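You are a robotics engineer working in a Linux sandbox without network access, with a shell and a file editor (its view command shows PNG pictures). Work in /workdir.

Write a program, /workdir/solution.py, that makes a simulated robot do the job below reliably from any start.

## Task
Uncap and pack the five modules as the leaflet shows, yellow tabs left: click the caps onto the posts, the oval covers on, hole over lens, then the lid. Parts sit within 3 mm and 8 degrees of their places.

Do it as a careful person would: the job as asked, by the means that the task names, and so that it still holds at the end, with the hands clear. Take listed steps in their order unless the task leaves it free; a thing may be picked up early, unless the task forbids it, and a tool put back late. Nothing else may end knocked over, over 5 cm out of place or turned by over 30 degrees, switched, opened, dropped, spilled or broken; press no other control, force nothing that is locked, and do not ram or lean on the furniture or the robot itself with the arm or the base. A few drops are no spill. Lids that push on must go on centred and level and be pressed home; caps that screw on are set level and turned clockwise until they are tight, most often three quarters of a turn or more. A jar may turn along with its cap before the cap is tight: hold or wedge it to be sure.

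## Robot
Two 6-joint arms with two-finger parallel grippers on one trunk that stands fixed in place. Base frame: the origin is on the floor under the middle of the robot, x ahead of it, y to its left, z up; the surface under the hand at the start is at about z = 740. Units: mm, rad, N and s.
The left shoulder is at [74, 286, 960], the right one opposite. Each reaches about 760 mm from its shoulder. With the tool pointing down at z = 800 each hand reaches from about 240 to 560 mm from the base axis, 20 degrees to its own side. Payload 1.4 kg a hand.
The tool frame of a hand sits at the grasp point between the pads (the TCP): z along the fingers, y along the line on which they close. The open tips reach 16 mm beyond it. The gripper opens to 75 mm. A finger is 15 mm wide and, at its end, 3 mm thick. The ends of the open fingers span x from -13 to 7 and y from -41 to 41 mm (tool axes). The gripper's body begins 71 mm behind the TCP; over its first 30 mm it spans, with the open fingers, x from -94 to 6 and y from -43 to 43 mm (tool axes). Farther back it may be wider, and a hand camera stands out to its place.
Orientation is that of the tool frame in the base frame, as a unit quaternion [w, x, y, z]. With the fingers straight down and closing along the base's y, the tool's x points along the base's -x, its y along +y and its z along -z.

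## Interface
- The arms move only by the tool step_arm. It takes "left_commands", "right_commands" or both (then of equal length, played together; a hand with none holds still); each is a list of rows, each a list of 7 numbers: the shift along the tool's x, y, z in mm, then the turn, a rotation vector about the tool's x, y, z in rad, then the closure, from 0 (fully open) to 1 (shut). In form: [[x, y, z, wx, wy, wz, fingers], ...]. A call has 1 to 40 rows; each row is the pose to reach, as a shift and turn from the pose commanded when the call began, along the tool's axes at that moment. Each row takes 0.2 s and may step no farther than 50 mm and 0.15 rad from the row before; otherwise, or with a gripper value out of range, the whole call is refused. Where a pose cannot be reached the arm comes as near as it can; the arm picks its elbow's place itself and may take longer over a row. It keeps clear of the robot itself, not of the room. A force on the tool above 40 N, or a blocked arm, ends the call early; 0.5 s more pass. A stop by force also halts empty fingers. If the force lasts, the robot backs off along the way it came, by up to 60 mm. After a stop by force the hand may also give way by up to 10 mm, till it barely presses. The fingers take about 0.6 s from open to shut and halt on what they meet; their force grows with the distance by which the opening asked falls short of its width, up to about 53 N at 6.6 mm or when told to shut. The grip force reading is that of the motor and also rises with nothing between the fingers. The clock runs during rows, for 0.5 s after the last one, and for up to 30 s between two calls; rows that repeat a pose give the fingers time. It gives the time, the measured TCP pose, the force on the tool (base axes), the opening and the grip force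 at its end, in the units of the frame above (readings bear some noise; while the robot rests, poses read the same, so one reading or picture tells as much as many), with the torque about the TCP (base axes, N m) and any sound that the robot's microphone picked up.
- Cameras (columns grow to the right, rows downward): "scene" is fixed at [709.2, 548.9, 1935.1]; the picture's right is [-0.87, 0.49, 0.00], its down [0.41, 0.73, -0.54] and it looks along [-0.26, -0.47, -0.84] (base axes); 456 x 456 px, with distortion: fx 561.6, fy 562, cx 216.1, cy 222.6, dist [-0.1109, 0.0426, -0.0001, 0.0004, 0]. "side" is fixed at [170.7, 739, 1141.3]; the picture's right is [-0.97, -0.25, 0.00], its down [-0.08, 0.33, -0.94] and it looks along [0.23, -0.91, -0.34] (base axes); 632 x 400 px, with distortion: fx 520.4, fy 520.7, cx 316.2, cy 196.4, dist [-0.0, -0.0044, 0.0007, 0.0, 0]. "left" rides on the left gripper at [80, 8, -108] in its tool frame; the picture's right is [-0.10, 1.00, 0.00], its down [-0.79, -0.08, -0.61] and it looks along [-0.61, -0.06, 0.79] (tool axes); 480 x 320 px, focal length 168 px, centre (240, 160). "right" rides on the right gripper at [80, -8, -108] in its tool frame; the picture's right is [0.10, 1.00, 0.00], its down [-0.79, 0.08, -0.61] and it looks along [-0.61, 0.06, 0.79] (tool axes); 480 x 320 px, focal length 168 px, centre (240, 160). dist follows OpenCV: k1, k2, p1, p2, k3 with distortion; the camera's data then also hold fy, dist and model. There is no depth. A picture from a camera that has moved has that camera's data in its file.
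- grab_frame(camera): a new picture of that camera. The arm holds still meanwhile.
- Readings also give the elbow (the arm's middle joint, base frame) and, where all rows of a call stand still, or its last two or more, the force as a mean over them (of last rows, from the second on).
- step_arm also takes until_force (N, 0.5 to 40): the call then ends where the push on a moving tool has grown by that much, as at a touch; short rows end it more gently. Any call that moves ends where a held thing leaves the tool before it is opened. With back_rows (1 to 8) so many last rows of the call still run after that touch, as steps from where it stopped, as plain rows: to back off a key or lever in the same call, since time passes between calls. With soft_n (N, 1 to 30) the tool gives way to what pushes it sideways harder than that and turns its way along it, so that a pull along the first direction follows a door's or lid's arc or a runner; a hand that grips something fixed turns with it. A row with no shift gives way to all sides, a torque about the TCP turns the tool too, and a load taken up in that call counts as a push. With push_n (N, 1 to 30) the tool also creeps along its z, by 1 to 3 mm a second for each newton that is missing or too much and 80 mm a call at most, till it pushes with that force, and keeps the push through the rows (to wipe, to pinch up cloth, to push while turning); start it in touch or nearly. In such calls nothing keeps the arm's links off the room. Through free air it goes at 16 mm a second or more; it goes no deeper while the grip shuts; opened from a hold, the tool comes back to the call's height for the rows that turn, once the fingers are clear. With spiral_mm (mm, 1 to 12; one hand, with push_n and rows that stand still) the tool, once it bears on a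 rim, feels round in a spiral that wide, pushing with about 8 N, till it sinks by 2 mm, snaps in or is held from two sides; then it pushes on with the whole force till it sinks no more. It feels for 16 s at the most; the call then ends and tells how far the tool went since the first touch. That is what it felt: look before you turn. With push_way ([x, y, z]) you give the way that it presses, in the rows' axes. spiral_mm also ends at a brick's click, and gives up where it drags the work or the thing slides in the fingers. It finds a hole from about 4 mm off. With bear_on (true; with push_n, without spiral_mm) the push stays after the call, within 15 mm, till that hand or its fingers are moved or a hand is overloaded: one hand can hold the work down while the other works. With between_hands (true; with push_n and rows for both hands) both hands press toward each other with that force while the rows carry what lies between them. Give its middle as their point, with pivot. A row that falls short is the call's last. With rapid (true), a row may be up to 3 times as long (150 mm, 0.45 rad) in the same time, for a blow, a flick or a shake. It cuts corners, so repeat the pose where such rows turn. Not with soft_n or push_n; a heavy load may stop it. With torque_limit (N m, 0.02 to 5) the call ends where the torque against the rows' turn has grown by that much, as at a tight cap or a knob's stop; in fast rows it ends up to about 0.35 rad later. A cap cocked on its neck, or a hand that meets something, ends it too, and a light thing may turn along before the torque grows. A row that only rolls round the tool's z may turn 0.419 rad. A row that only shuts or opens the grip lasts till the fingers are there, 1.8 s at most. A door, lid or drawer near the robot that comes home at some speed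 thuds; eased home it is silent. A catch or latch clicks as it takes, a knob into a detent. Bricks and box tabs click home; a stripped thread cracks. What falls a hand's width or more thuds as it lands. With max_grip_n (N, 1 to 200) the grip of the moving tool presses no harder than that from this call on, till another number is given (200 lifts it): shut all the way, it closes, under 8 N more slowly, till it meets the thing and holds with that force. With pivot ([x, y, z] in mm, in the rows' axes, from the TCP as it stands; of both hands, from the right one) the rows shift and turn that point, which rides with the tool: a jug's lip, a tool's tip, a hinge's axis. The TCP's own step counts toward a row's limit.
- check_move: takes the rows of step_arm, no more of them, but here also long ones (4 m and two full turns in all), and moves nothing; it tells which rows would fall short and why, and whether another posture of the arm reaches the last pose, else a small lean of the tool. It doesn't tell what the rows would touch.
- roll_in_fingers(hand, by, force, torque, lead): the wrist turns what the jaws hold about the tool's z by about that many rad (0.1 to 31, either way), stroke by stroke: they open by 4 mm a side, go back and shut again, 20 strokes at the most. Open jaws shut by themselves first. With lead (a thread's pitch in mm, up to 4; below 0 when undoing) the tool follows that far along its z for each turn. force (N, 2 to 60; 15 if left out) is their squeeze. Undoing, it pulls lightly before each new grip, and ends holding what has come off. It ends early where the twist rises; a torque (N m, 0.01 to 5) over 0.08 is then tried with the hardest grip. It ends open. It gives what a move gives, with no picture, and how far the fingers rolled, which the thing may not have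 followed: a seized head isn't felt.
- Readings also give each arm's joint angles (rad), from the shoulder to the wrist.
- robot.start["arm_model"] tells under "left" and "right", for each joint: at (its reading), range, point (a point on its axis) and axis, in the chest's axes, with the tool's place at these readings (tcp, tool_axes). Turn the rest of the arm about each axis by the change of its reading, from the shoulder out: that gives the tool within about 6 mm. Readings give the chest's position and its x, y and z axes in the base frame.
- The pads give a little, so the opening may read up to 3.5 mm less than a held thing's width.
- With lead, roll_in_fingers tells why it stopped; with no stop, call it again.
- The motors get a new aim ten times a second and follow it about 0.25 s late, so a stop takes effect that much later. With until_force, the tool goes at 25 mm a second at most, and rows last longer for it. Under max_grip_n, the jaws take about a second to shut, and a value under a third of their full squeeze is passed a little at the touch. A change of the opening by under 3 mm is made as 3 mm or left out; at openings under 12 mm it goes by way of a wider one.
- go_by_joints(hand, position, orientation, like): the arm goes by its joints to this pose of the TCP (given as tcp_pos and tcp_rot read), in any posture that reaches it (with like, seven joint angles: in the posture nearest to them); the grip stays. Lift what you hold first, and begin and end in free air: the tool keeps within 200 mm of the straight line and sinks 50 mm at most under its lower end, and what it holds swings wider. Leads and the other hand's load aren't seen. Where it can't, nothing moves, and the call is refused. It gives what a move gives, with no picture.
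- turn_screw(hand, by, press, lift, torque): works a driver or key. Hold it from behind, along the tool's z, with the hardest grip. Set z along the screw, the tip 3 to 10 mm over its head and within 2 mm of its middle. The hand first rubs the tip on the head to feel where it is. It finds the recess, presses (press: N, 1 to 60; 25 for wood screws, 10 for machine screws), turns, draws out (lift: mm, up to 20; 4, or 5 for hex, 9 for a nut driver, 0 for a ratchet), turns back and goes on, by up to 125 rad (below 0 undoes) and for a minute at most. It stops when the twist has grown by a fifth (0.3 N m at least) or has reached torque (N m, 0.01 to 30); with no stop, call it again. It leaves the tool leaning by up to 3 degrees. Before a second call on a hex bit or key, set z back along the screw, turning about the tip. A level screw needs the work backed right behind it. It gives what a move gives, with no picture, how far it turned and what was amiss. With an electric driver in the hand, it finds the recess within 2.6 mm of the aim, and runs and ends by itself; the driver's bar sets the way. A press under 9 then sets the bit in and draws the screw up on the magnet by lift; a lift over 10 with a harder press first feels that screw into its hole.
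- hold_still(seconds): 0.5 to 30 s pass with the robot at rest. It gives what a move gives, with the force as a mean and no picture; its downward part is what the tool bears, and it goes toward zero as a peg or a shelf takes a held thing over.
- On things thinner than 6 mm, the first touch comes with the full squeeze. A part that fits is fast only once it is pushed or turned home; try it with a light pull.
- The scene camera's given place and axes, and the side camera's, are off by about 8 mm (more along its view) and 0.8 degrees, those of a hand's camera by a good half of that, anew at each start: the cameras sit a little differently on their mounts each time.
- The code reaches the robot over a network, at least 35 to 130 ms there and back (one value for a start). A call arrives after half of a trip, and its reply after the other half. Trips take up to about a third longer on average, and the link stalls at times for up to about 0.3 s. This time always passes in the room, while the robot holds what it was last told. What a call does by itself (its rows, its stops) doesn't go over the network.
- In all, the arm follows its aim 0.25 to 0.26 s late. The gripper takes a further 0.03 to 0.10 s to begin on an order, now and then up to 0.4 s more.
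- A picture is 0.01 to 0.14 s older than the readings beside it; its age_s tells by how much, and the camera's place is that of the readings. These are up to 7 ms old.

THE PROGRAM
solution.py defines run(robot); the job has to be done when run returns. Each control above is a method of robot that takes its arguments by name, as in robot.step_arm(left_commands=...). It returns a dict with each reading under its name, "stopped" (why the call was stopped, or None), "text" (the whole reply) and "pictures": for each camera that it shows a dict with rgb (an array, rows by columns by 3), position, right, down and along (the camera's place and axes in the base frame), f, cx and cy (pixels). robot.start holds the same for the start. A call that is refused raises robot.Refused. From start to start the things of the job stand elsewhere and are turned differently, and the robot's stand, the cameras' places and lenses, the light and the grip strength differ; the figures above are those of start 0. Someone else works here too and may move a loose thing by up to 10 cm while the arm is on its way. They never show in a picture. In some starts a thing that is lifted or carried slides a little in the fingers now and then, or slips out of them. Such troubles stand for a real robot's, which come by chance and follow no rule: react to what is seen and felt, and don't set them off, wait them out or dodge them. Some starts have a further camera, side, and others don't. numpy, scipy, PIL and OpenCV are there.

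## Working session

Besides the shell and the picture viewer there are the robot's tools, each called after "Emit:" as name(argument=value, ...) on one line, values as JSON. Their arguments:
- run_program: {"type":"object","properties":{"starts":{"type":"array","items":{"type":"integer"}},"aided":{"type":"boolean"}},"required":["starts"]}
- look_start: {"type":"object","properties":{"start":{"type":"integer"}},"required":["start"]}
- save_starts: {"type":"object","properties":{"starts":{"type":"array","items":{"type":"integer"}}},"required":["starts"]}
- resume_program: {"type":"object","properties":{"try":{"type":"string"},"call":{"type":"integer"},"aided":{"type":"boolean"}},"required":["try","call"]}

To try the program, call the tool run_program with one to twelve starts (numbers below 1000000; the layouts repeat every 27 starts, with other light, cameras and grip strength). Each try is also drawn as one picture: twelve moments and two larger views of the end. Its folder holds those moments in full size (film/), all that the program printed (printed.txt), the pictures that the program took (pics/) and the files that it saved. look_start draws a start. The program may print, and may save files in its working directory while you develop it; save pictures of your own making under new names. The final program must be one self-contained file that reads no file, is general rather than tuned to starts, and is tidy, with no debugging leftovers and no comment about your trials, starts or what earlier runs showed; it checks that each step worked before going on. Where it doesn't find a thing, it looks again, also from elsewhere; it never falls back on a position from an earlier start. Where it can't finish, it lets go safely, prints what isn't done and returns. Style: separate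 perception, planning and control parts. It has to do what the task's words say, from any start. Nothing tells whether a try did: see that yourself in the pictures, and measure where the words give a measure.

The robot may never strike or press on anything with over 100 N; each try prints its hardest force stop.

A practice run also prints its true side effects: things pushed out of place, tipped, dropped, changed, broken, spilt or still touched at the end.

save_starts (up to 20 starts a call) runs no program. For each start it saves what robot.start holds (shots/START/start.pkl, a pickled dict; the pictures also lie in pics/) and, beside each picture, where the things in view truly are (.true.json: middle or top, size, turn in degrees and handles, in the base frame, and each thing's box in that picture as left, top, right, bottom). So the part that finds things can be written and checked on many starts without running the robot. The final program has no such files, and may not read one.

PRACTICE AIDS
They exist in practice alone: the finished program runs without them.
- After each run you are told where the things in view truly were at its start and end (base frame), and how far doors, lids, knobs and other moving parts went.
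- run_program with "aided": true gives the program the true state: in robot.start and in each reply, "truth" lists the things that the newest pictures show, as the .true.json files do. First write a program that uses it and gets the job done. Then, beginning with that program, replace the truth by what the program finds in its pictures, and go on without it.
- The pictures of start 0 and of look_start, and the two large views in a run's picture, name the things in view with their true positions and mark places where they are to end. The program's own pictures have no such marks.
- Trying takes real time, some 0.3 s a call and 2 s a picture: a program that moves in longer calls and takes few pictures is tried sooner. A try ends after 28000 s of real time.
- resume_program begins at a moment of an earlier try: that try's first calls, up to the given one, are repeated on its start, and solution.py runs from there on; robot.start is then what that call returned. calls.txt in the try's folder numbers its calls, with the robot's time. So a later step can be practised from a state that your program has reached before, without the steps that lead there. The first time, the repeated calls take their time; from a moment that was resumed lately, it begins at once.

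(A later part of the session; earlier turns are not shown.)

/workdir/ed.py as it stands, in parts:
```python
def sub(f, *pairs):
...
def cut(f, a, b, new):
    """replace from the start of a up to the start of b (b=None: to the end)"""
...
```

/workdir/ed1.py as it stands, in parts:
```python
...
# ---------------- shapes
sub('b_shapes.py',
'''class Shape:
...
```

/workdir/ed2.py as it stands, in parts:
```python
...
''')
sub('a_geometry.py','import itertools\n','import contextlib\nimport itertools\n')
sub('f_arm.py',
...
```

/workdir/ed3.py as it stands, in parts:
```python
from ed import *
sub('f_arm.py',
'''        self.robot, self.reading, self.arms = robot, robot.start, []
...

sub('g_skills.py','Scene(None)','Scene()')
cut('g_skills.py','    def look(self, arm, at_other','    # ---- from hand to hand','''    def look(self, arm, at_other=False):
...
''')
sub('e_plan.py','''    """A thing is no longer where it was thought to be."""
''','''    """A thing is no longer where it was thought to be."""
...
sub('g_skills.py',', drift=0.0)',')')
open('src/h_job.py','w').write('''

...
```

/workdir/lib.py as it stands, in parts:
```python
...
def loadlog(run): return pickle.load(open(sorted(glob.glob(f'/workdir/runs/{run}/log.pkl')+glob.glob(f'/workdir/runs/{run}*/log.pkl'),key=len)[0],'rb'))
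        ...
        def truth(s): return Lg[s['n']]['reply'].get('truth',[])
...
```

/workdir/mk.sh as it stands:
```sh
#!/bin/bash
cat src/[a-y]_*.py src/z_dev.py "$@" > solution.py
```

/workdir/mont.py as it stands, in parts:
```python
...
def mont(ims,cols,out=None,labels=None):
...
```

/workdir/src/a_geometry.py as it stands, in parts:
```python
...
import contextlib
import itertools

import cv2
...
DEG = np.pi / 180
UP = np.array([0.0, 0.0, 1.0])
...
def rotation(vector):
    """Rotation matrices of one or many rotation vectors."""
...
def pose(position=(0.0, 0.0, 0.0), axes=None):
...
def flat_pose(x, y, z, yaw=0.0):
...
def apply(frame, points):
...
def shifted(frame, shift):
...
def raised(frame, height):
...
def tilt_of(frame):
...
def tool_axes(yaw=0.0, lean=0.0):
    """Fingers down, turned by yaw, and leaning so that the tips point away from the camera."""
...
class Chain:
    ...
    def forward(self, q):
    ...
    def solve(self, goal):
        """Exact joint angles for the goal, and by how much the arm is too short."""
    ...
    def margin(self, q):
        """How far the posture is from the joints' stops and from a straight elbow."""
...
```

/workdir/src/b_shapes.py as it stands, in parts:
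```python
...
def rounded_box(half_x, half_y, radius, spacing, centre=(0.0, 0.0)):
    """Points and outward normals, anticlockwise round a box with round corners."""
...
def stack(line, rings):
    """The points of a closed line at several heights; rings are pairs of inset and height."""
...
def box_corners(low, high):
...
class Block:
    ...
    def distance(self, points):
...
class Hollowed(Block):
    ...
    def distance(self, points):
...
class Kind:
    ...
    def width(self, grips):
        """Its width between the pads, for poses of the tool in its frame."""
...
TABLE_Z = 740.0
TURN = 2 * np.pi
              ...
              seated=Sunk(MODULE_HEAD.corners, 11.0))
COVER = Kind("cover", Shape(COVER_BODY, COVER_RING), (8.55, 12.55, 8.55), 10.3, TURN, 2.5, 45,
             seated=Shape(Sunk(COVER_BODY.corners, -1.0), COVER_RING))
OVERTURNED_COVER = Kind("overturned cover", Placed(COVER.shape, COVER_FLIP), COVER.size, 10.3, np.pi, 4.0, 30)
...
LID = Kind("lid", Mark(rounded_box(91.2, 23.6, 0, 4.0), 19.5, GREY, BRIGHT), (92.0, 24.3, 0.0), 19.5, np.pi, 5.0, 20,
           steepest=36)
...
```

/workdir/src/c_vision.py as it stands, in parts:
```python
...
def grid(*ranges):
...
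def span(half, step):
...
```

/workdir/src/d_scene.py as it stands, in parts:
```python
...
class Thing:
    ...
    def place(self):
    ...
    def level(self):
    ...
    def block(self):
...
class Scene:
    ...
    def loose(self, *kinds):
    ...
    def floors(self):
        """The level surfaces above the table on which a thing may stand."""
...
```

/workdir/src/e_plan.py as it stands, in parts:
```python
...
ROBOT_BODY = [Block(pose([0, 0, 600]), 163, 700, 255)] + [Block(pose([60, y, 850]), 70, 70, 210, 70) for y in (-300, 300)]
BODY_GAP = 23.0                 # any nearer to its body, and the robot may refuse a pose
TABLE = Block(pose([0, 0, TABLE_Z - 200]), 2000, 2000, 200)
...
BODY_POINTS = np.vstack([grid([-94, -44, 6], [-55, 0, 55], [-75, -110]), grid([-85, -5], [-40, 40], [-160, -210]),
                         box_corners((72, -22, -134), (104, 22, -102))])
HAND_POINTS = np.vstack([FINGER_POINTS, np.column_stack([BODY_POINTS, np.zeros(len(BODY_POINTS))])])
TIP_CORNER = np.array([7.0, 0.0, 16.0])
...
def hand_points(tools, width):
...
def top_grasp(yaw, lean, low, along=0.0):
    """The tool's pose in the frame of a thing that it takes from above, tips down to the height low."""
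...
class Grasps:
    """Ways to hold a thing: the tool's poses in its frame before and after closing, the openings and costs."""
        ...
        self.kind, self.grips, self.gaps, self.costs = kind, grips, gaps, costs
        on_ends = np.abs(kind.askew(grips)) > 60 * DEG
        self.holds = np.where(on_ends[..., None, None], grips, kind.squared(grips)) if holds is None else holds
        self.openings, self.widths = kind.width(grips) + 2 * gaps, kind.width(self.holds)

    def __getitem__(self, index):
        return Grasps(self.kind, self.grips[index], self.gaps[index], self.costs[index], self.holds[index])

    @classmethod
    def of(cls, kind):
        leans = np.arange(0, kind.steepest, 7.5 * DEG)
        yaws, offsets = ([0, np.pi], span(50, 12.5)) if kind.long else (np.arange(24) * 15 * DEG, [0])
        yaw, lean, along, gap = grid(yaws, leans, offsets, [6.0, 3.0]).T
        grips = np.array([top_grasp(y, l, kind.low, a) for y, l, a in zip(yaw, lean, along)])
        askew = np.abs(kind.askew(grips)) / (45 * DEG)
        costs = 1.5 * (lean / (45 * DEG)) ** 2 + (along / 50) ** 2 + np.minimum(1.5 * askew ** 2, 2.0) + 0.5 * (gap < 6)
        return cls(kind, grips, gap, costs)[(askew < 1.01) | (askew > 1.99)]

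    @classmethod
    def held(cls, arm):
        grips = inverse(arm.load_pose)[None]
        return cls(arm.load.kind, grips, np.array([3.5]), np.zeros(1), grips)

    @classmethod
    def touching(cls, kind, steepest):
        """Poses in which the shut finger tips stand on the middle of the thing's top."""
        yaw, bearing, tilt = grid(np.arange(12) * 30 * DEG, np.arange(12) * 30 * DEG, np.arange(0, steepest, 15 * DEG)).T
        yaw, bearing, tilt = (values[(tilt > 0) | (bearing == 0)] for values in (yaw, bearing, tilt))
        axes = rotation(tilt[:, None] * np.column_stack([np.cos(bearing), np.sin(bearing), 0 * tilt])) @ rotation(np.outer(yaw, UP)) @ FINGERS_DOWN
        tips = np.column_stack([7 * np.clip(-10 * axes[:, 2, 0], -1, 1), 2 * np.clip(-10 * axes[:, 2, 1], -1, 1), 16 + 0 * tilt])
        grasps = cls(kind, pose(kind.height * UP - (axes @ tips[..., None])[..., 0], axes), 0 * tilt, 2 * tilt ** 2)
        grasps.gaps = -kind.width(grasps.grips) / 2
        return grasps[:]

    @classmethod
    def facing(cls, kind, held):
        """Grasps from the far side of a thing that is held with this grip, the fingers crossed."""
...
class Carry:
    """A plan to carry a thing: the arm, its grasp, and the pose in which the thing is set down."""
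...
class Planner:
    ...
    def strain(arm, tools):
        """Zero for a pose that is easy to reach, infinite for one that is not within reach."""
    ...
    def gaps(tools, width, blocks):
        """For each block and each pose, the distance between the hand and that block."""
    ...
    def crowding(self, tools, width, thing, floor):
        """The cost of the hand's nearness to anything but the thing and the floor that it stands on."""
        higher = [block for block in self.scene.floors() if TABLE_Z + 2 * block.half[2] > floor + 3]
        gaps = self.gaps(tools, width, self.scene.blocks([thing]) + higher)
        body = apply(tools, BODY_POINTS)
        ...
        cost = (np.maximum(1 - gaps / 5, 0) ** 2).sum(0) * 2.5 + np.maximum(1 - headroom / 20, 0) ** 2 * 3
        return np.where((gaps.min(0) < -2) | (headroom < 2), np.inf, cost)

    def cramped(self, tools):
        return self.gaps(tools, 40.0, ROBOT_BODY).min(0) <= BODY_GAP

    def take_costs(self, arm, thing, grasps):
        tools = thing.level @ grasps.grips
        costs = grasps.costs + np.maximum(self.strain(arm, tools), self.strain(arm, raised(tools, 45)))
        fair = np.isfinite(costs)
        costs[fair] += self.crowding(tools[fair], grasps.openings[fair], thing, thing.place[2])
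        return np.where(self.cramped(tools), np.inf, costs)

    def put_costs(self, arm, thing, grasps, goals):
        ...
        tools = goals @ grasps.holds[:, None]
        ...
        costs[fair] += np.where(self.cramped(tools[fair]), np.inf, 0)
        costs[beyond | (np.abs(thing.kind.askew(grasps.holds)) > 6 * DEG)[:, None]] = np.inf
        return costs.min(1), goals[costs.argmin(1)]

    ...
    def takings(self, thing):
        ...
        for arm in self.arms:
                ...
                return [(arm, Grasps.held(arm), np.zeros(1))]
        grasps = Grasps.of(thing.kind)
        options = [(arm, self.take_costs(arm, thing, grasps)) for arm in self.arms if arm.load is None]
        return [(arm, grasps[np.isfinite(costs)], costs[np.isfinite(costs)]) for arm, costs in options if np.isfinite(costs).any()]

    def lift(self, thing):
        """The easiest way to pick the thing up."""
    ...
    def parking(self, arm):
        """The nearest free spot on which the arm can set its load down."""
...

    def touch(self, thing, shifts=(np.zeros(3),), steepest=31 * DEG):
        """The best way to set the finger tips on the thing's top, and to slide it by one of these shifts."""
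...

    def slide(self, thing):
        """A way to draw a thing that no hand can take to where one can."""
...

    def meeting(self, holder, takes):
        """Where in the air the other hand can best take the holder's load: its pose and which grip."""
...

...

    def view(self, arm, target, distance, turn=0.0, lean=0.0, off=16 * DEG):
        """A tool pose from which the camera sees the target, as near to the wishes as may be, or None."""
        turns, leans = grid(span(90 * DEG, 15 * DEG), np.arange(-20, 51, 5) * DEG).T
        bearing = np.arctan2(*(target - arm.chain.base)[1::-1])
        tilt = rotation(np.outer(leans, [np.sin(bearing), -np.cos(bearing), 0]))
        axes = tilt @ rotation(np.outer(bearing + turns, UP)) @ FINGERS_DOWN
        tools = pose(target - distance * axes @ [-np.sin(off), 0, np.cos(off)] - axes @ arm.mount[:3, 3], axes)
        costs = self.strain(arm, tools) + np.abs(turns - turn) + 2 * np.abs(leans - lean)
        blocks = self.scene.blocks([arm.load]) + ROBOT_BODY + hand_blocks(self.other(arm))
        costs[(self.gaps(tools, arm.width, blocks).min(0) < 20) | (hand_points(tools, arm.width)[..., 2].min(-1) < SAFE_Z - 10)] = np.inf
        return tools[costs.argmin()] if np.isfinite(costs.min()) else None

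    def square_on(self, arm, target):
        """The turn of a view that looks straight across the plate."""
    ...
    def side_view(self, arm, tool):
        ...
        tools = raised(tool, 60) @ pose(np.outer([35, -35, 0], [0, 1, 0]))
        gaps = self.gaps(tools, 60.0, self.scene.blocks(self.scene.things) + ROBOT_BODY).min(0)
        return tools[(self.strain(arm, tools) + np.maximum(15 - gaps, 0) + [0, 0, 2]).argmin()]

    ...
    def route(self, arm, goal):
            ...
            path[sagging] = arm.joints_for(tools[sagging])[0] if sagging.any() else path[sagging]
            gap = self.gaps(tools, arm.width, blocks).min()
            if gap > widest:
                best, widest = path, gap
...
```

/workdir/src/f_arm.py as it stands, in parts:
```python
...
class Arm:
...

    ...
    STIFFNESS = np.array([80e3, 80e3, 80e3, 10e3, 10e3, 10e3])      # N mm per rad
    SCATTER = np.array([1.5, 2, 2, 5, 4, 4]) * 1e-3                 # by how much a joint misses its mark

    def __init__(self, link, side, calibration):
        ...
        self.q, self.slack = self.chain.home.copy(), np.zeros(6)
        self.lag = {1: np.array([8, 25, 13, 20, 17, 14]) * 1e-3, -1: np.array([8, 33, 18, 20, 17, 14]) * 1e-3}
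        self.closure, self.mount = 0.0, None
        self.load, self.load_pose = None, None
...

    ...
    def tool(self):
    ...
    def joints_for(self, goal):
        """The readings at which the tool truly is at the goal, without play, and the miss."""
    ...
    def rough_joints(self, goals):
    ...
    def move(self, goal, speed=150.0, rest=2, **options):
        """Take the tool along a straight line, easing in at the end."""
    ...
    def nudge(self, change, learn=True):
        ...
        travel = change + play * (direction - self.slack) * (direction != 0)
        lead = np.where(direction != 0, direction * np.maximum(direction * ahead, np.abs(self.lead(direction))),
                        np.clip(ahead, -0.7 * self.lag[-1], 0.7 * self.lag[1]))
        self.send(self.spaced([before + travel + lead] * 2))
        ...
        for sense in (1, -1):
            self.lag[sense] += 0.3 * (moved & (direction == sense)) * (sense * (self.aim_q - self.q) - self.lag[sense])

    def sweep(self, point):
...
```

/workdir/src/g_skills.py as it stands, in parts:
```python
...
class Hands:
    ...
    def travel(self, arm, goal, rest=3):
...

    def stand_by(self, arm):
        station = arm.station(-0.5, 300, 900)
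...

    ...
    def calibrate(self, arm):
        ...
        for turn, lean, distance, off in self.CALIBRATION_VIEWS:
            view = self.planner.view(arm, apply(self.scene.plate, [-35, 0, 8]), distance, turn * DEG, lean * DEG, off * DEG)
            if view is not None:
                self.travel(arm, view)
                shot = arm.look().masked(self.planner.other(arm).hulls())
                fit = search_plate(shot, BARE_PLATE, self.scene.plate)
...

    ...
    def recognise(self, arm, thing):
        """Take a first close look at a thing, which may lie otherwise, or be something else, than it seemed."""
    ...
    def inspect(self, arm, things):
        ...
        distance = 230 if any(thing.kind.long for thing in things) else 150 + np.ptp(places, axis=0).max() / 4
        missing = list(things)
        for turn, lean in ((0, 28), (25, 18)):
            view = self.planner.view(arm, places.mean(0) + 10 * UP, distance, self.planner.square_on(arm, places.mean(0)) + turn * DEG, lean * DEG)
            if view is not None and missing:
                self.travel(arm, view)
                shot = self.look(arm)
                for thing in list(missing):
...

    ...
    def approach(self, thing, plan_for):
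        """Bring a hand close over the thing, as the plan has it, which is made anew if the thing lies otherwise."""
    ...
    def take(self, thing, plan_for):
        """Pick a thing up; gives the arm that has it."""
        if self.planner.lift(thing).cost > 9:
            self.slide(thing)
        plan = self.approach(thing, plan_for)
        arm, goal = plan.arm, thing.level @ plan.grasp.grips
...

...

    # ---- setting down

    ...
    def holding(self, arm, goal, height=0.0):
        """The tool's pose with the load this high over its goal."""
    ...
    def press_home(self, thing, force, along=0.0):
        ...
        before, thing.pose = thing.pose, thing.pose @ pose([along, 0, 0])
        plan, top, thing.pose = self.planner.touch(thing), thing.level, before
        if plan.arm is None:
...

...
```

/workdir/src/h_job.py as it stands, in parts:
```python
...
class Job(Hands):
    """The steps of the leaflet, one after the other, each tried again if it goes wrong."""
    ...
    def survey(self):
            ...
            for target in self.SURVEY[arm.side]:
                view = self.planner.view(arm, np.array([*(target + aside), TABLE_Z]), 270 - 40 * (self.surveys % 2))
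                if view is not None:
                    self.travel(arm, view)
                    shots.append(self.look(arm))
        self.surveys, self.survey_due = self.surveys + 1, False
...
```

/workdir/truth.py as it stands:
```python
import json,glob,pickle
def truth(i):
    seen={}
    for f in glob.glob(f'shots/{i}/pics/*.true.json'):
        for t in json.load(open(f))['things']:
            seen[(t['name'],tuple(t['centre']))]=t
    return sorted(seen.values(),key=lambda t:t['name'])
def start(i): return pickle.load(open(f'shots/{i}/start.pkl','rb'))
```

Emit:
run_program(starts=[24,2], aided=true)

```text
start 24: the program ran to its end; ended at 330 s after 148 calls; force stops 0; side effects: none; picture: runs/034_start24/film.png
truly, at the start (base frame, mm): blister strip middle [310.0, -299.0, 746.0], turned -86.0 degrees; sample module middle [412.0, 304.0, 758.0], turned -71.0 degrees; sample module middle [379.0, 205.0, 758.0], turned -166.0 degrees; sample module middle [338.0, 271.0, 758.0], turned 4.0 degrees; sample module middle [295.0, 338.0, 758.0], turned -126.0 degrees; sample module middle [261.0, 236.0, 758.0], turned 54.0 degrees; round transport cap middle [412.0, 304.0, 765.0], turned -71.0 degrees; oval face cover middle [406.0, -262.0, 753.0], turned 169.0 degrees; round transport cap middle [379.0, 205.0, 765.0], turned -166.0 degrees; oval face cover middle [461.0, -327.0, 753.0], turned 99.0 degrees; round transport cap middle [338.0, 271.0, 765.0], turned 4.0 degrees; oval face cover middle [616.0, -304.0, 745.0], turned 54.0 degrees; round transport cap middle [295.0, 338.0, 765.0], turned -126.0 degrees; oval face cover middle [477.0, -455.0, 745.0], turned 40.0 degrees; round transport cap middle [261.0, 236.0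, 765.0], turned 54.0 degrees; oval face cover middle [475.0, -400.0, 753.0], turned 17.0 degrees
truly, at the end (base frame, mm): blister strip middle [345.0, -21.0, 756.0], turned -90.0 degrees; sample module middle [412.0, 304.0, 758.0], turned -71.0 degrees; sample module middle [379.0, 205.0, 758.0], turned -166.0 degrees; sample module middle [338.0, 271.0, 758.0], turned 4.0 degrees; sample module middle [295.0, 338.0, 758.0], turned -126.0 degrees; sample module middle [261.0, 236.0, 758.0], turned 54.0 degrees; round transport cap middle [412.0, 304.0, 765.0], turned -71.0 degrees; oval face cover middle [406.0, -262.0, 753.0], turned 169.0 degrees; round transport cap middle [379.0, 205.0, 765.0], turned -166.0 degrees; oval face cover middle [461.0, -327.0, 753.0], turned 99.0 degrees; round transport cap middle [338.0, 271.0, 765.0], turned 4.0 degrees; oval face cover middle [616.0, -304.0, 745.0], turned 54.0 degrees; round transport cap middle [295.0, 338.0, 765.0], turned -126.0 degrees; oval face cover middle [477.0, -455.0, 745.0], turned 40.0 degrees; round transport cap middle [261.0, 236.0, 765.0], turned 54.0 degrees; oval face cover middle [475.0, -400.0, 753.0], turned 17.0 degrees
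undone ['5 caps on the posts', '5 modules in the pockets', '5 covers on the modules', 'the lid on the blister'] calls 147 cpu 68

start 2: the program ran to its end; ended at 220 s after 91 calls; force stops 0; side effects: strip cover is still touched; picture: runs/034_start2/film.png
truly, at the start (base frame, mm): blister strip middle [353.0, -274.0, 746.0], turned -90.0 degrees; sample module middle [539.0, 374.0, 758.0], turned -53.0 degrees; sample module middle [538.0, 269.0, 758.0], turned -148.0 degrees; sample module middle [479.0, 319.0, 758.0], turned 22.0 degrees; sample module middle [417.0, 369.0, 758.0], turned -108.0 degrees; sample module middle [416.0, 262.0, 758.0], turned 72.0 degrees; round transport cap middle [539.0, 374.0, 765.0], turned -53.0 degrees; oval face cover middle [509.0, -182.0, 745.0], turned -47.0 degrees; round transport cap middle [538.0, 269.0, 765.0], turned -148.0 degrees; oval face cover middle [494.0, -329.0, 753.0], turned 4.0 degrees; round transport cap middle [479.0, 319.0, 765.0], turned 22.0 degrees; oval face cover middle [546.0, -310.0, 753.0], turned 71.0 degrees; round transport cap middle [417.0, 369.0, 765.0], turned -108.0 degrees; oval face cover middle [454.0, -404.0, 753.0], turned 170.0 degrees; round transport cap middle [416.0, 262.0, 765.0], turned 72.0 degrees; oval face cover middle [352.0, -340.0, 747.0], turned 53.0 degrees
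truly, at the end (base frame, mm): blister strip middle [353.0, -268.0, 746.0], turned -90.0 degrees; sample module middle [539.0, 374.0, 758.0], turned -53.0 degrees; sample module middle [538.0, 269.0, 758.0], turned -148.0 degrees; sample module middle [479.0, 319.0, 758.0], turned 22.0 degrees; sample module middle [417.0, 369.0, 758.0], turned -108.0 degrees; sample module middle [416.0, 262.0, 758.0], turned 72.0 degrees; round transport cap middle [539.0, 374.0, 765.0], turned -53.0 degrees; oval face cover middle [509.0, -182.0, 745.0], turned -47.0 degrees; round transport cap middle [538.0, 269.0, 765.0], turned -148.0 degrees; oval face cover middle [494.0, -329.0, 753.0], turned 4.0 degrees; round transport cap middle [479.0, 319.0, 765.0], turned 22.0 degrees; oval face cover middle [546.0, -310.0, 753.0], turned 71.0 degrees; round transport cap middle [417.0, 369.0, 765.0], turned -108.0 degrees; oval face cover middle [454.0, -404.0, 753.0], turned 170.0 degrees; round transport cap middle [416.0, 262.0, 765.0], turned 72.0 degrees; oval face cover middle [305.0, -396.0, 746.0], turned 3.0 degrees
EXC ne 2038, in set_down
    self.travel(arm, self.holding(arm, goal, 14))
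    ~~~~~~~~~~~^^^^^^^^^^^^^^^^^^^^^^^^^^^^^^^^^^
  File "solution.py", line 1823, in travel
    raise Trouble(f"the {arm.side} hand did not get through: {reply['stopped']}")
sol.Trouble: the right hand did not get through: None
```

```bash
cd /workdir; grep -v "cal \|survey cap\|plate " runs/034_start24/dev.txt | cut -c1-170 | tail -62; echo ======;  grep -v "cal \|survey cap\|plate " runs/034_start2/dev.txt | cut -c1-170 | head -40
```

```text
  mount 1.00
  mount 1.00
checkpoint 34 cpu 30
   long blister 0.35
   long lid 0.38
   found capped module [0.33 0.36 0.38 0.45 0.33] of 41
   found cover [0.52 0.53 0.56 0.18 0.31] of 41
    58 survey blister [ 308. -298.  740.] yaw 95 err [-2.  1.  0.] yaw 0.5 
    58 survey lid [ 204. -382.  740.] yaw 68  
    58 survey cover [ 460.9 -326.2  748.1] yaw 98 err [-0.1  0.8  0.2] yaw -1.2 front 0.20
    58 survey cover [ 405.7 -260.8  748.2] yaw 169 err [-0.3  1.2  0.3] yaw 0.1 front 0.32
    58 survey cover [ 618.2 -308.2  740.2] yaw 54 err [ 2.2 -4.2  0.3] yaw 0.2 front 0.20
    58 survey cover [ 476.2 -402.8  747.9] yaw 22 err [ 1.2 -2.8  0.1] yaw 4.5 front 0.06
    58 survey cover [ 477.6 -455.4  740.1] yaw 40 err [ 0.6 -0.4  0.3] yaw 0.5 front 0.23
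checkpoint 58 cpu 53
  plan blister right cost 0.0 final True lean 0 askew -0 open 55.9 [345.14 -19.22 750.  ]
    61 recognise blister [ 309.1 -299.5  740.1] yaw 94 err [-0.9 -0.5  0.1] yaw -0.3 
    63 sight blister [ 309.5 -299.4  739.9] yaw 93 err [-0.5 -0.4 -0.1] yaw -0.5 
    65 sight blister [ 309.8 -299.4  739.7] yaw 94 err [-0.2 -0.4 -0.3] yaw -0.4 
    settled [-0.41 -0.22  0.07]
    closed 43.6 expected 45.8
    in hand 1 [-0.43 -0.01 -1.46] [ 0.01  0.   -0.  ] askew 0.0
    72 held blister [ 310.3 -298.5  762.7] yaw 94 err [-0.8 -0.5  0.7] yaw -0.4 
  deliver blister 0 cost 0.0 True
    in hand 1 [ 0.05 -0.01 -0.09] [ 0.01 -0.04 -0.01] askew 0.0
    74 held blister [338.7 -19.1 769.4] yaw 91 err [-0.2  0.9 -0.6] yaw -0.5 
    in hand 1 [ 0.01 -0.01 -0.04] [-0.01  0.02  0.03] askew 0.0
    76 held blister [346.1 -21.4 762.3] yaw 89 err [ 0.1  0.6 -0.7] yaw -0.6 
checkpoint 80 cpu 55
    80 lined blister [346.3 -18.3 758.6] yaw 90 err [-0.8  0.8  0.6] yaw -0.2 
    lowered [ 0.32  0.16 -0.95] [0.7 0.3 3.3]
    push 2 [-0.3  0.4  6. ] [344.57 -19.53 769.33] 43.6
    push 5 [1.  2.7 8.8] [344.62 -19.47 768.94] 43.6
checkpoint 86 cpu 55
    88 inspect True True blister [345.2 -19.4 749.8] yaw 90 err [ 0.2  1.6 -0.2] yaw -0.5 
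checkpoint 88 cpu 55
  plan lid right cost 0.1 final False lean 15 askew 0 open -0.0 [ 245.57 -399.22  740.  ]
    90 recognise lid [ 201.8 -383.4  740.3] yaw 67  
    92 sight lid [ 201.9 -382.3  741.5] yaw 67  
    94 sight lid [ 202.  -382.2  741.5] yaw 67  
    pressed [-1.98  0.25  7.44] [ 0.7 -0.6 15.7]
TROUBLE the lid is not where it was
checkpoint 98 cpu 59
   # 110 step_arm None ["right hand out of reach, approached as far as the arm can: row 4 (row 4: the arm would meet the robot's body; short by 19.0 mm and 0.052 rad)"]
TROUBLE the right hand did not get through: out of reach
checkpoint 111 cpu 60
   long lid 0.44
    136 survey cover [ 457.9 -328.1  749.2] yaw 98 err [-3.1 -1.1  1.3] yaw -1.0 front 0.20
    136 survey cover [ 404.6 -263.4  750.3] yaw 170 err [-1.4 -1.4  2.4] yaw 0.8 front 0.32
    136 survey cover [ 617.  -305.7  741.9] yaw 54 err [ 1.  -1.7  2.1] yaw 0.1 front 0.20
    136 survey cover [ 476.5 -401.9  750.7] yaw 16 err [ 1.5 -1.9  2.9] yaw -0.9 front 0.06
    136 survey cover [ 478.7 -456.9  743. ] yaw 40 err [ 1.7 -1.9  3.1] yaw 0.5 front 0.23
    136 survey lid [ 206. -384.  740.] yaw 68  
checkpoint 136 cpu 65
  plan lid right cost 0.1 final False lean 15 askew 0 open -0.0 [ 247.57 -401.22  740.  ]
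    138 recognise lid [ 205.9 -383.   741.1] yaw 67  
    140 sight lid [ 205.6 -383.6  741.4] yaw 67  
    142 sight lid [ 206.3 -384.5  741.5] yaw 67  
    pressed [-3.44  1.51  7.56] [ 1.6  0.3 14.6]
TROUBLE the lid is not where it was
checkpoint 146 cpu 68
======
  mount 0.99
  mount 0.98
checkpoint 36 cpu 30
   long blister 0.41
   long lid 0.54
   found capped module [0.25 0.24 0.26 0.21 0.31] of 51
   found cover [0.56 0.59 0.53 0.34 0.59] of 51
    59 survey blister [ 354. -274.  740.] yaw 90 err [1. 0. 0.] yaw 0.0 
    59 survey lid [ 268. -278.  740.] yaw 104  
    59 survey cover [ 453.2 -402.5  748. ] yaw 170 err [-0.8  1.5  0.2] yaw -0.1 front 0.44
    59 survey cover [ 546.5 -308.6  748. ] yaw 70 err [0.5 1.4 0.2] yaw -0.6 front 0.56
    59 survey cover [ 509.1 -179.3  740.2] yaw -46 err [0.1 2.7 0.4] yaw 1.2 front 0.31
    59 survey cover [ 493.9 -326.9  747.9] yaw 3 err [-0.1  2.1  0.1] yaw -1.0 front 0.46
    59 survey cover [ 352.  -340.7  741.1] yaw 59 err [-0.  -0.7 -0.7] yaw 5.6 front 0.45
checkpoint 59 cpu 56
  plan cover right cost 4.6 final False lean 8 askew 15 open 25.2 None
    61 recognise cover [ 353.2 -338.2  741.2] yaw 52 err [ 1.2  1.8 -0.6] yaw -1.4 front 1.28
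    63 sight cover [ 353.2 -337.8  741.4] yaw 52 err [ 1.1  2.2 -0.4] yaw -0.7 front 1.63
    65 sight cover [ 353.5 -337.7  741.1] yaw 52 err [ 1.5  2.3 -0.7] yaw -0.7 front 1.88
    settled [-0.6  -0.08  5.7 ]
    closed 11.0 expected 19.2
TROUBLE the fingers did not close on the cover
checkpoint 71 cpu 56
  plan cover right cost 4.5 final False lean 8 askew 30 open 33.1 None
    73 recognise cover [ 354.7 -337.3  741.9] yaw 55 err [-0.3  2.7  0.1] yaw -0.9 front 3.01
    75 sight cover [ 355.1 -336.7  742.5] yaw 56 err [0.1 3.3 0.7] yaw -0.1 front 3.28
    77 sight cover [ 355.6 -336.8  742. ] yaw 57 err [0.6 3.2 0.1] yaw 0.8 front 3.60
    settled [ 3.93 -0.74  5.8 ]
    closed 16.8 expected 21.2
    in hand 1 [ 0.94 -0.15  1.49] [-2.05 -0.45 31.11] askew -0.8
    84 held cover [ 347.7 -332.7  758.3] yaw 88 err [ 0.6  3.3 -0.6] yaw -3.1 front 3.60
TROUBLE the right hand did not get through: None
checkpoint 86 cpu 58
TROUBLE the right hand did not get through: None
checkpoint 87 cpu 58
TROUBLE the right hand did not get through: None
checkpoint 88 cpu 58
TROUBLE the right hand did not get through: None
checkpoint 89 cpu 58
TROUBLE the right hand did not get through: None
```

```bash
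cd /workdir && python - <<'E'
from lib import *
L=loadlog('034_start24')
ims=[];lab=[]
for e in L:
    if e['name']=='grab_frame' and e['n'] in (90,94,98,142,146):
        (k,p),=e['reply']['pictures'].items(); ims.append(p['rgb'][...,::-1]); lab.append(str(e['n']))
for e in L:
    if 94<=e['n']<=99 or 108<=e['n']<=111: print(e['n'],e['name'],e['arms']['right']['tool'][:3,3],e['reply'].get('right_force'),[ (t['centre'],t['yaw']) for t in e['reply'].get('truth',[]) if 'lid' in t['name']])
mont(ims,3,'v/a.png',lab)
L=loadlog('034_start2')
for e in L:
    if 84<=e['n']<=88: a=e['arms']['right']; print(e['n'],e['name'],a['tool'][:3,3],a['q'],a['aim'],len(e['args'].get('right_commands',[])))
E
```

```text
94 grab_frame [ 196.48 -382.4   781.73] None []
95 step_arm [ 196.85 -382.56  777.77] [0.7, -0.6, 15.7] []
96 step_arm [ 221.43 -390.72  780.03] [-5.7, 1.1, 4.8] []
97 step_arm [ 224.06 -391.45  825.9 ] [0.6, -0.9, -3.0] []
98 grab_frame [ 224.06 -391.45  825.9 ] None []
99 step_arm [ 324.87 -443.32  899.76] [0.3, 0.1, -1.3] []
108 step_arm [ 325.78 -444.4   901.63] [-0.1, -0.2, -1.0] []
109 step_arm [297.03 -64.58 860.25] [-2.6, -2.4, -0.1] []
110 step_arm [220.72  -1.19 852.48] [-1.1, -2.9, 0.9] []
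111 go_by_joints [226.72   1.16 857.83] [-2.0, -2.8, -0.7] []
84 grab_frame [ 353.45 -333.21  783.06] [-0.12  0.44  2.12  0.49  1.54 -0.09] [-0.12  0.41  2.1   0.51  1.54 -0.08] 0
85 step_arm [ 317.52 -400.23  823.81] [-0.48  0.25  2.2   0.65  1.62  0.96] [-0.12  0.41  2.1   0.51  1.54 -0.08] 16
86 step_arm [ 309.56 -402.38  764.62] [-0.51  0.42  2.28  0.44  1.63  1.06] [-0.49  0.22  2.21  0.67  1.64  0.99] 8
87 step_arm [ 307.08 -401.33  764.58] [-0.51  0.42  2.27  0.46  1.63  1.06] [-0.52  0.44  2.28  0.41  1.64  1.04] 11
88 step_arm [ 309.01 -402.44  764.62] [-0.51  0.42  2.27  0.45  1.63  1.05] [-0.52  0.44  2.28  0.41  1.64  1.04] 12
```

View /workdir/v/a.png

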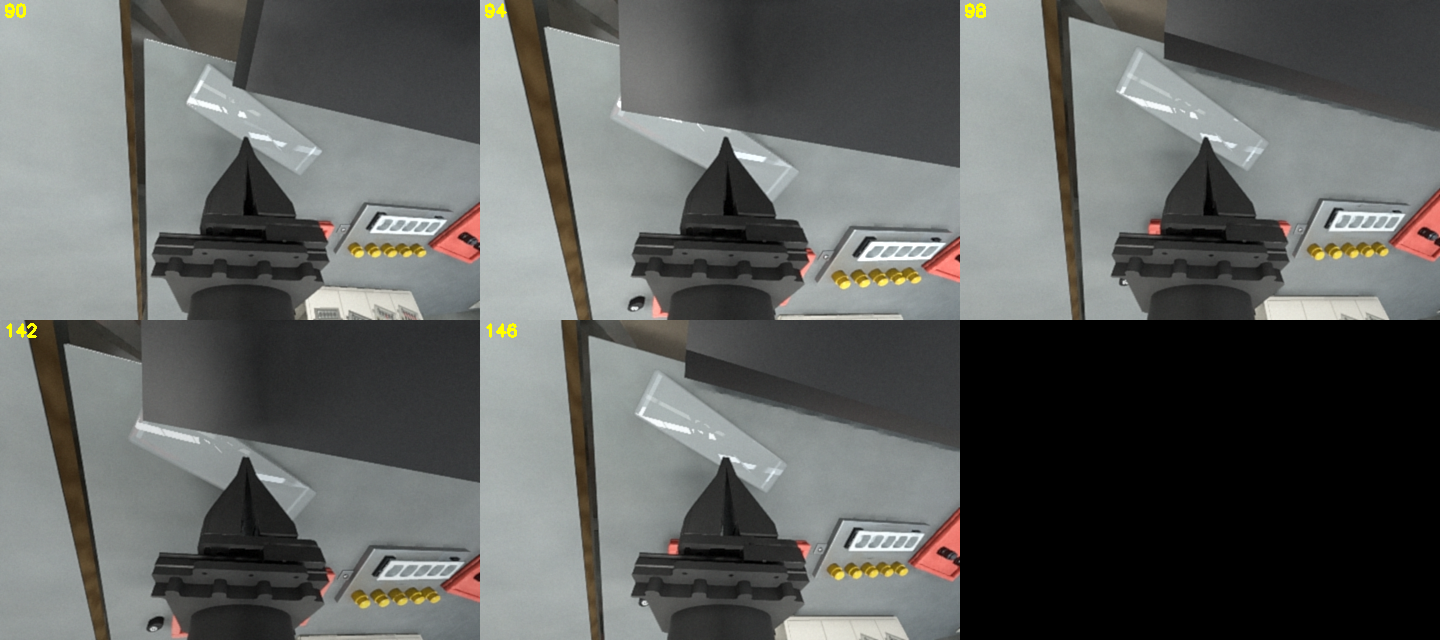

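```bash
cd /workdir && cat >> lib.py <<'E'
def ck(run,n):
    return pickle.load(open(glob.glob(f'/workdir/runs/{run}*/ck{n}.pkl')[0],'rb'))[0]
def dbg(*a): print(*a)
def show(*a): pass
def checkpoint(*a,**k): pass
E
python - <<'E'
from lib import *
j=ck('034_start2',86); a=j.right; print(a.chain.low,a.chain.high)
g=j.planner.parking(a); t=j.holding(a,g,14); print(g[:3,3],t[:3,3],a.joints_for(t),a.rough_joints(t),a.load_pose, a.tool[:3,3])
j=ck('034_start24',111); a=j.right
L={e['n']:e for e in loadlog('034_start24')}
e=L[110]; q0=L[109]['arms']['right']['aim']; 
print(len(e['args']['right_commands']), L[110]['arms']['right']['aim'],e['reply']['right_elbow'],e['reply']['left_tcp_pos'])
for n in (109,110,111):
    A=L[n]['arms']['right']; T=a.chain.forward(A['aim']); print(n,T[:3,3],T[:3,2],T[:3,0],j.planner.gaps(T[None],75.,ROBOT_BODY)[:,0],j.planner.gaps(A['tool'][None],75.,ROBOT_BODY)[:,0])
E
```

```text
[-2.58 -1.54  0.03 -1.54  0.03 -2.06] [3.02 2.06 3.05 1.54 3.11 2.06]
[ 315. -400.  740.] [ 314.69 -406.25  778.67] (array([-0.51,  0.37,  2.27,  0.46,  1.63,  1.06]), np.float64(0.0)) (array([-0.51,  0.38,  2.27,  0.46,  1.63,  1.06]), np.float64(0.0)) [[ 0.01  1.   -0.08  8.26]
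 [ 1.   -0.01  0.02 -0.15]
 [ 0.01 -0.08 -1.   24.07]
 [ 0.    0.    0.    1.  ]] [ 309.68 -402.38  764.62]
8 [0.8  0.45 1.76 0.82 1.5  0.1 ] [122.0, -178.0, 1197.0] [319.9, 453.6, 900.2]
109 [ 327.98 -457.79  912.14] [ 0.13 -0.01 -0.99] [-0.84  0.53 -0.12] [145.85 123.28  99.  ] [100.48  99.    99.  ]
110 [292.27 -38.61 856.97] [ 0.02  0.13 -0.99] [-0.76 -0.64 -0.1 ] [96.56 99.   99.  ] [17.94 99.   99.  ]
111 [201.88  17.71 853.61] [-0.02  0.12 -0.99] [-0.54 -0.84 -0.09] [ -0.1   99.   159.85] [24.28 99.   99.  ]
```

```bash
cd /workdir && cat > ed4.py <<'E'
from ed import *
sub('f_arm.py',
'''        self.lag = {1: np.array([8, 25, 13, 20, 17, 14]) * 1e-3, -1: np.array([8, 33, 18, 20, 17, 14]) * 1e-3}
''','''        self.lag = dict(self.LAG)
''',
'''    SCATTER =''','''    LAG = {1: np.array([7, 23, 13, 22, 17, 10]) * 1e-3, -1: np.array([7, 28, 18, 22, 17, 14]) * 1e-3}   # by sense of turning
    SCATTER =''',
'''            self.lag[sense] += 0.3 * (moved & (direction == sense)) * (sense * (self.aim_q - self.q) - self.lag[sense])
''','''            felt = np.clip(sense * (self.aim_q - self.q), 0.5 * self.LAG[sense], 1.5 * self.LAG[sense])
            self.lag[sense] = self.lag[sense] + 0.3 * (moved & (direction == sense)) * (felt - self.lag[sense])
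''',
'''        lead = np.where(direction != 0, direction * np.maximum(direction * ahead, np.abs(self.lead(direction))),
''','''        needed = np.abs(self.lead(direction))
        lead = np.where(direction != 0, direction * np.clip(direction * ahead, needed, 1.4 * needed),
''')
sub('e_plan.py',
'''                         box_corners((72, -22, -134), (104, 22, -102))])''','''                         [(x, y, z) for x, z in ((71, -115), (89, -101), (85, -132), (102, -119)) for y in (-22, 22)]])''',
'BODY_GAP = 23.0 ','BODY_GAP = 26.0 ')
cut('e_plan.py','    @classmethod\n    def of(','    @classmethod\n    def held','''    @classmethod
    @functools.cache
    def of(cls, kind, tight=False):
        """Grasps from above; the tight ones open less and may take a cover by its upper edge only."""
        leans = np.arange(-22.5 * DEG if kind.long else 0, kind.steepest, 7.5 * DEG)
        yaws, offsets = ([0, np.pi], span(60, 15)) if kind.long else (np.arange(24) * 15 * DEG, [0])
        gaps, raises = ([3.0, 1.5], [0, 3.5] if kind is COVER else [0]) if tight else ([6.0, 3.5], [0])
        yaw, lean, along, gap, up = grid(yaws, leans, offsets, gaps, raises).T
        grips = np.array([top_grasp(*values) for values in zip(yaw, lean, kind.low + up, along)])
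        askew = np.abs(kind.askew(grips)) / (45 * DEG)
        costs = (1.5 * (lean / (45 * DEG)) ** 2 + 0.3 * (lean < 0) + (along / 50) ** 2 + np.minimum(2.5 * askew ** 2, 2.0)
                 + 0.2 * (6 - gap) + 0.3 * up)
        return cls(kind, grips, gap, costs)[(askew < 1.01) | (askew > 1.99)]

''')
cut('e_plan.py','    @classmethod\n    def touching','    @classmethod\n    def facing','''    @classmethod
    def shut(cls, kind, grips, costs):
        return cls(kind, grips, -kind.width(grips) / 2, costs)

    @classmethod
    def on_top(cls, kind):
        """Poses in which the shut finger tips stand on the middle of the thing's top."""
        yaw, lean = grid(np.arange(24) * 15 * DEG, np.array([0, -10, 10, 20, 30]) * DEG).T
        axes = np.array([tool_axes(*values) for values in zip(yaw, lean)])
        tips = np.column_stack([7 * np.sign(lean), 0 * lean, 16 + 0 * lean])
        return cls.shut(kind, pose(kind.height * UP - (axes @ tips[..., None])[..., 0], axes), 3 * np.abs(lean))

    @classmethod
    def beside(cls, kind, side):
        """Poses in which the shut fingers stand by a long side, ready to push the thing toward this side."""
        yaw, lean, sway = grid([0, np.pi], span(20 * DEG, 10 * DEG), np.arange(0, 35, 5) * DEG).T
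        axes = rotation(np.outer(-side * sway, [1, 0, 0])) @ np.array([tool_axes(*values) for values in zip(yaw, lean)])
        tips = np.column_stack([0 * sway, -side * (kind.size[1] + 11 + 14 * np.tan(sway)), 7 + 0 * sway])
        return cls.shut(kind, pose(tips - 16 * axes[:, :, 2], axes), np.abs(lean) + 2 * sway)

''')
sub('a_geometry.py','import itertools\n','import functools\nimport itertools\n')
cut('e_plan.py','    def cramped(self','    def take_costs','''    def cramped(self, arm, tools):
        """Whether the hand is too near the robot's body, in truth or by the robot's own readings."""
        read = arm.chain.forward(arm.rough_joints(tools)[0])
        return (self.gaps(tools, 40.0, ROBOT_BODY).min(0) < 12) | (self.gaps(read, 40.0, ROBOT_BODY).min(0) < BODY_GAP)

''')
s=open('src/e_plan.py').read().replace('self.cramped(tools','self.cramped(arm, tools'); open('src/e_plan.py','w').write(s)
sub('e_plan.py',
'''        return np.where(self.cramped(arm, tools), np.inf, costs)
''','''        fair = np.isfinite(costs)
        costs[fair] += np.where(self.cramped(arm, tools[fair]) | self.cramped(arm, raised(tools[fair], 40)), np.inf, 0)
        return costs
''',
'''        costs[beyond | (np.abs(thing.kind.askew(grasps.holds)) > 6 * DEG)[:, None]] = np.inf
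''','''        shallow = apply(grasps.holds, [TIP_CORNER])[:, 0, 2] > thing.kind.height - 4.5
        costs[beyond | ((np.abs(thing.kind.askew(grasps.holds)) > 6 * DEG) | shallow)[:, None]] = np.inf
''',
'''        grasps = Grasps.of(thing.kind)
        options = [(arm, self.take_costs(arm, thing, grasps)) for arm in self.arms if arm.load is None]
        return [(arm, grasps[np.isfinite(costs)], costs[np.isfinite(costs)]) for arm, costs in options if np.isfinite(costs).any()]
''','''        options = []
        for grasps in (Grasps.of(thing.kind), Grasps.of(thing.kind, tight=True)):
            for arm in (arm for arm in self.arms if arm.load is None):
                costs = self.take_costs(arm, thing, grasps)
                if np.isfinite(costs).any():
                    options.append((arm, grasps[np.isfinite(costs)], costs[np.isfinite(costs)]))
            if any(costs.min() < 3 for _, _, costs in options):
                break
        return options
''',
'(headroom < 2)','(headroom < 4)',
'''        costs[(self.gaps(tools, arm.width, blocks).min(0) < 20) |''','''        costs[(self.gaps(tools, arm.width, blocks).min(0) < 20) | self.cramped(arm, tools) |''',
'''        gaps = self.gaps(tools, 60.0, self.scene.blocks(self.scene.things) + ROBOT_BODY).min(0)
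        return tools[(self.strain(arm, tools) + np.maximum(15 - gaps, 0) + [0, 0, 2]).argmin()]''','''        gaps = self.gaps(tools, 60.0, self.scene.blocks(self.scene.things) + ROBOT_BODY).min(0)
        return tools[(np.minimum(self.strain(arm, tools), 50) + np.maximum(15 - gaps, 0) + 20 * self.cramped(arm, tools) + [0, 0, 2]).argmin()]''',
'''            gap = self.gaps(tools, arm.width, blocks).min()
''','''            gap = min(self.gaps(tools, arm.width, blocks).min(), self.gaps(arm.chain.forward(path), arm.width, ROBOT_BODY).min())
''')
cut('e_plan.py','    def touch(self','    def meeting','''    def press(self, thing):
        """The best way to set the finger tips on the thing's top."""
        grasps = Grasps.on_top(thing.kind)
        options = [(arm, self.take_costs(arm, thing, grasps)) for arm in self.arms if arm.load is None]
        return min((Carry(costs.min(), arm, grasps[costs.argmin()]) for arm, costs in options if np.isfinite(costs).any()),
                   key=lambda plan: plan.cost, default=Carry())

    def shove(self, thing):
        """A way to push a long thing sideways, from where no hand can take it to where one can."""
        outline = apply(thing.level, stack(rounded_box(*thing.kind.size, 6.0), [(0, 2)])[0])
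        blocks, best = self.scene.blocks([thing]) + self.scene.floors(), Carry()
        for side, length in grid([-1, 1], [30, 45, 60, 80]):
            shift = side * length * thing.level[:3, 1]
            way = outline + np.linspace(0, 1, 12)[:, None, None] * shift
            room = np.min([block.distance(way).min(-1) for block in blocks], axis=0)
            if room.min() < min(room[0], 6) - 1 or way[-1, :, 0].min() < min(outline[:, 0].min(), 180):
                continue
            before, thing.pose = thing.pose, shifted(thing.pose, shift)
            then, goal, thing.pose = self.lift(thing).cost + length / 100, thing.level, before
            grasps = Grasps.beside(thing.kind, side)
            for arm in self.arms:
                costs = then + self.take_costs(arm, thing, grasps) + self.strain(arm, goal @ grasps.grips)
                if costs.min() < best.cost:
                    best = Carry(costs.min(), arm, grasps[costs.argmin()], goal)
        return best

''')
sub('b_shapes.py','''10.3, TURN, 2.5, 45,
''','''10.3, TURN, 2.5, 45, steepest=53,
''')
sub('g_skills.py','''        if self.planner.lift(thing).cost > 9:
            self.slide(thing)
''','''        if thing.kind.long and self.planner.lift(thing).cost > 6:
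            self.shove(thing)
''','self.planner.touch(thing), thing.level','self.planner.press(thing), thing.level')
cut('g_skills.py','    def slide(self','    # ---- setting down','''    def shove(self, thing):
        """Push a long thing that cannot be gripped where it lies to a better place."""
        plan = self.approach(thing, self.planner.shove)
        arm, shift = plan.arm, (plan.goal - thing.pose)[:3, 3] * [1, 1, 0]
        start = thing.level @ plan.grasp.grips
        self.move(arm, start, 25)
        self.move(arm, shifted(start, shift * (1 + 7 / np.linalg.norm(shift))), 35)
        self.move(arm, shifted(arm.tool, 45 * UP - 0.2 * shift))
        thing.pose = shifted(thing.pose, shift)
        self.recognise(arm, thing)

''')
sub('g_skills.py','''    def stand_by(self''','''    def view(self, arm, target, distance, turn=0.0, lean=0.0, off=16 * DEG):
        """Take the hand to where its camera sees the target; false if that cannot be done."""
        tool = self.planner.view(arm, target, distance, turn, lean, off)
        with contextlib.suppress(Trouble):
            if tool is not None:
                self.travel(arm, tool)
                return True
        return False

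    def stand_by(self''',
'''            view = self.planner.view(arm, apply(self.scene.plate, [-35, 0, 8]), distance, turn * DEG, lean * DEG, off * DEG)
            if view is not None:
                self.travel(arm, view)
''','''            if self.view(arm, apply(self.scene.plate, [-35, 0, 8]), distance, turn * DEG, lean * DEG, off * DEG):
''',
'''            view = self.planner.view(arm, places.mean(0) + 10 * UP, distance, self.planner.square_on(arm, places.mean(0)) + turn * DEG, lean * DEG)
            if view is not None and missing:
                self.travel(arm, view)
''','''            if missing and self.view(arm, target, distance, self.planner.square_on(arm, target) + turn * DEG, lean * DEG):
''','''        missing = list(things)
''','''        target, missing = places.mean(0) + 10 * UP, list(things)
''')
sub('h_job.py','''                view = self.planner.view(arm, np.array([*(target + aside), TABLE_Z]), 270 - 40 * (self.surveys % 2))
                if view is not None:
                    self.travel(arm, view)
''','''                if self.view(arm, np.array([*(target + aside), TABLE_Z]), 270 - 30 * (self.surveys % 2)):
''')
E
python ed4.py && cat > t5.py <<'E'
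from lib import *
import time
def pl(p): return 'none' if p.arm is None else '%s cost %.1f lean %.0f askew %.0f open %.1f low %.1f x %.0f final %s'%(p.arm.side,p.cost,180-tilt_of(p.grasp.grips)/DEG,p.grasp.kind.askew(p.grasp.grips)/DEG,p.grasp.openings,apply(p.grasp.grips,TIP_CORNER)[2],p.grasp.grips[0,3],p.final)
if __name__=='__main__':
    j=ck('034_start24',88); lid=j.scene.loose(LID)[0]; t0=time.time()
    print(pl(j.planner.lift(lid)),time.time()-t0); p=j.planner.shove(lid); print(pl(p),p.goal[:3,3],time.time()-t0)
    for x,yaw in ((200,90),(220,90),(240,90),(220,45),(240,20),(260,0)):
        lid.pose=flat_pose(x,-200,740,yaw*DEG); print(x,yaw,pl(j.planner.lift(lid)),'|',pl(j.planner.shove(lid)))
    j=ck('034_start2',59); c=j.scene.loose(COVER)[-1]; c.pose=flat_pose(352,-340,741,53*DEG); t0=time.time(); print(pl(j.planner.lift(c)),time.time()-t0)
    j.scene.things=[c]; j.scene.trays=[]; j.scene.leaflet=j.scene.leaflet@pose([0,300,0])
    for r in (640,660,680,696):
        c.pose=flat_pose(60+r,-330,740,53*DEG); print(r,pl(j.planner.lift(c)))
    print([(t['centre'],t['yaw']) for t in truth(8) if t['name'].startswith('oval')])
E
python t5.py
```

```text
none 0.3737056255340576Traceback (most recent call last):
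  File "/workdir/t5.py", line 6, in <module>
    print(pl(j.planner.lift(lid)),time.time()-t0); p=j.planner.shove(lid); print(pl(p),p.goal[:3,3],time.time()-t0)
                                                                                       ~~~~~~^^^^^^
TypeError: 'NoneType' object is not subscriptable
```

View /workdir/shots/8/pics/000_scene.png

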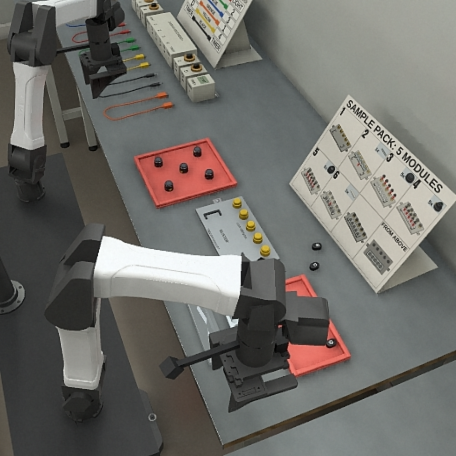

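```bash
cd /workdir && python - <<'E'
from t5 import *
print([(t['centre'],t['yaw']) for t in truth(8) if t['name'].startswith(('oval','blister'))])
j=ck('034_start24',88); lid=j.scene.loose(LID)[0]; P=j.planner; a=j.right
for side in (-1,1):
    g=Grasps.beside(LID,side); T=lid.level@g.grips
    print(side,(side*lid.level[:2,1]),np.isfinite(P.strain(a,T)).sum(),(~P.cramped(a,T)).sum(),P.gaps(T,40.,ROBOT_BODY).min(0).max(),P.gaps(a.chain.forward(a.rough_joints(T)[0]),40.,ROBOT_BODY).min(0).max())
g=Grasps.beside(LID,-1); T=lid.level@g.grips; k=np.argmax(P.gaps(T,40.,ROBOT_BODY).min(0)); pts=hand_points(T[k],40.); d=ROBOT_BODY[0].distance(pts); print(pts[d.argmin()],HAND_POINTS[d.argmin()],T[k][:3,3])
E
```

```text
[([430.0, -126.0, 746.0], 87.0), ([704.0, -36.0, 745.0], 78.0), ([548.0, -216.0, 753.0], -3.0), ([668.0, -91.0, 745.0], 96.0), ([580.0, -262.0, 753.0], 25.0), ([595.0, -303.0, 753.0], -87.0)]
-1 [ 0.92 -0.38] 67 0 -15.92142566422362 -17.16293513538966
1 [-0.92  0.38] 49 0 32.55251968169853 24.1032327383179
[ 147.08 -365.14  753.04] [ 6.6  2.  16.   1. ] [ 173.61 -363.49  761.81]
```

```bash
cd /workdir && cat > e22.py <<'E'
def run(robot):
    job = Job(robot); a = job.right; P = job.planner
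    def ok(T):
        q = a.chain.solve(T)[0]
        if a.chain.margin(q) < 0: return 'j'
        up = a.chain.solve(shifted(T, [60, 0, 140]))[0]
        rows = a.rows(np.vstack([np.linspace(a.aim_q, up, 4)[1:], q]))
        t = robot.check_move(right_commands=rows)['text']
        return 'X' if 'body' in t else ('?' if 'short' in t and 'no row' not in t.lower() and 'row 4' in t else '.')
    for y in (-370, -200):
        for name, axes in [('yaw90 sway%d' % s, rotation([0, s * DEG, 0]) @ tool_axes(-np.pi / 2)) for s in (0, 15, 30)] + [('yaw0 lean%d' % l, tool_axes(0, l * DEG)) for l in (0, -20)]:
            out = ''
            for x in (260, 240, 220, 205, 190, 175, 160, 145):
                T = pose(np.array([x, y, 746]) - 16 * axes[:, 2], axes); a.closure = 1.0
                out += ' %d%s%.0f' % (x, ok(T), P.gaps(T[None], 0., ROBOT_BODY).min())
            dbg(y, name, out)
E
./mk.sh e22.py
```

```text
(no output)
```

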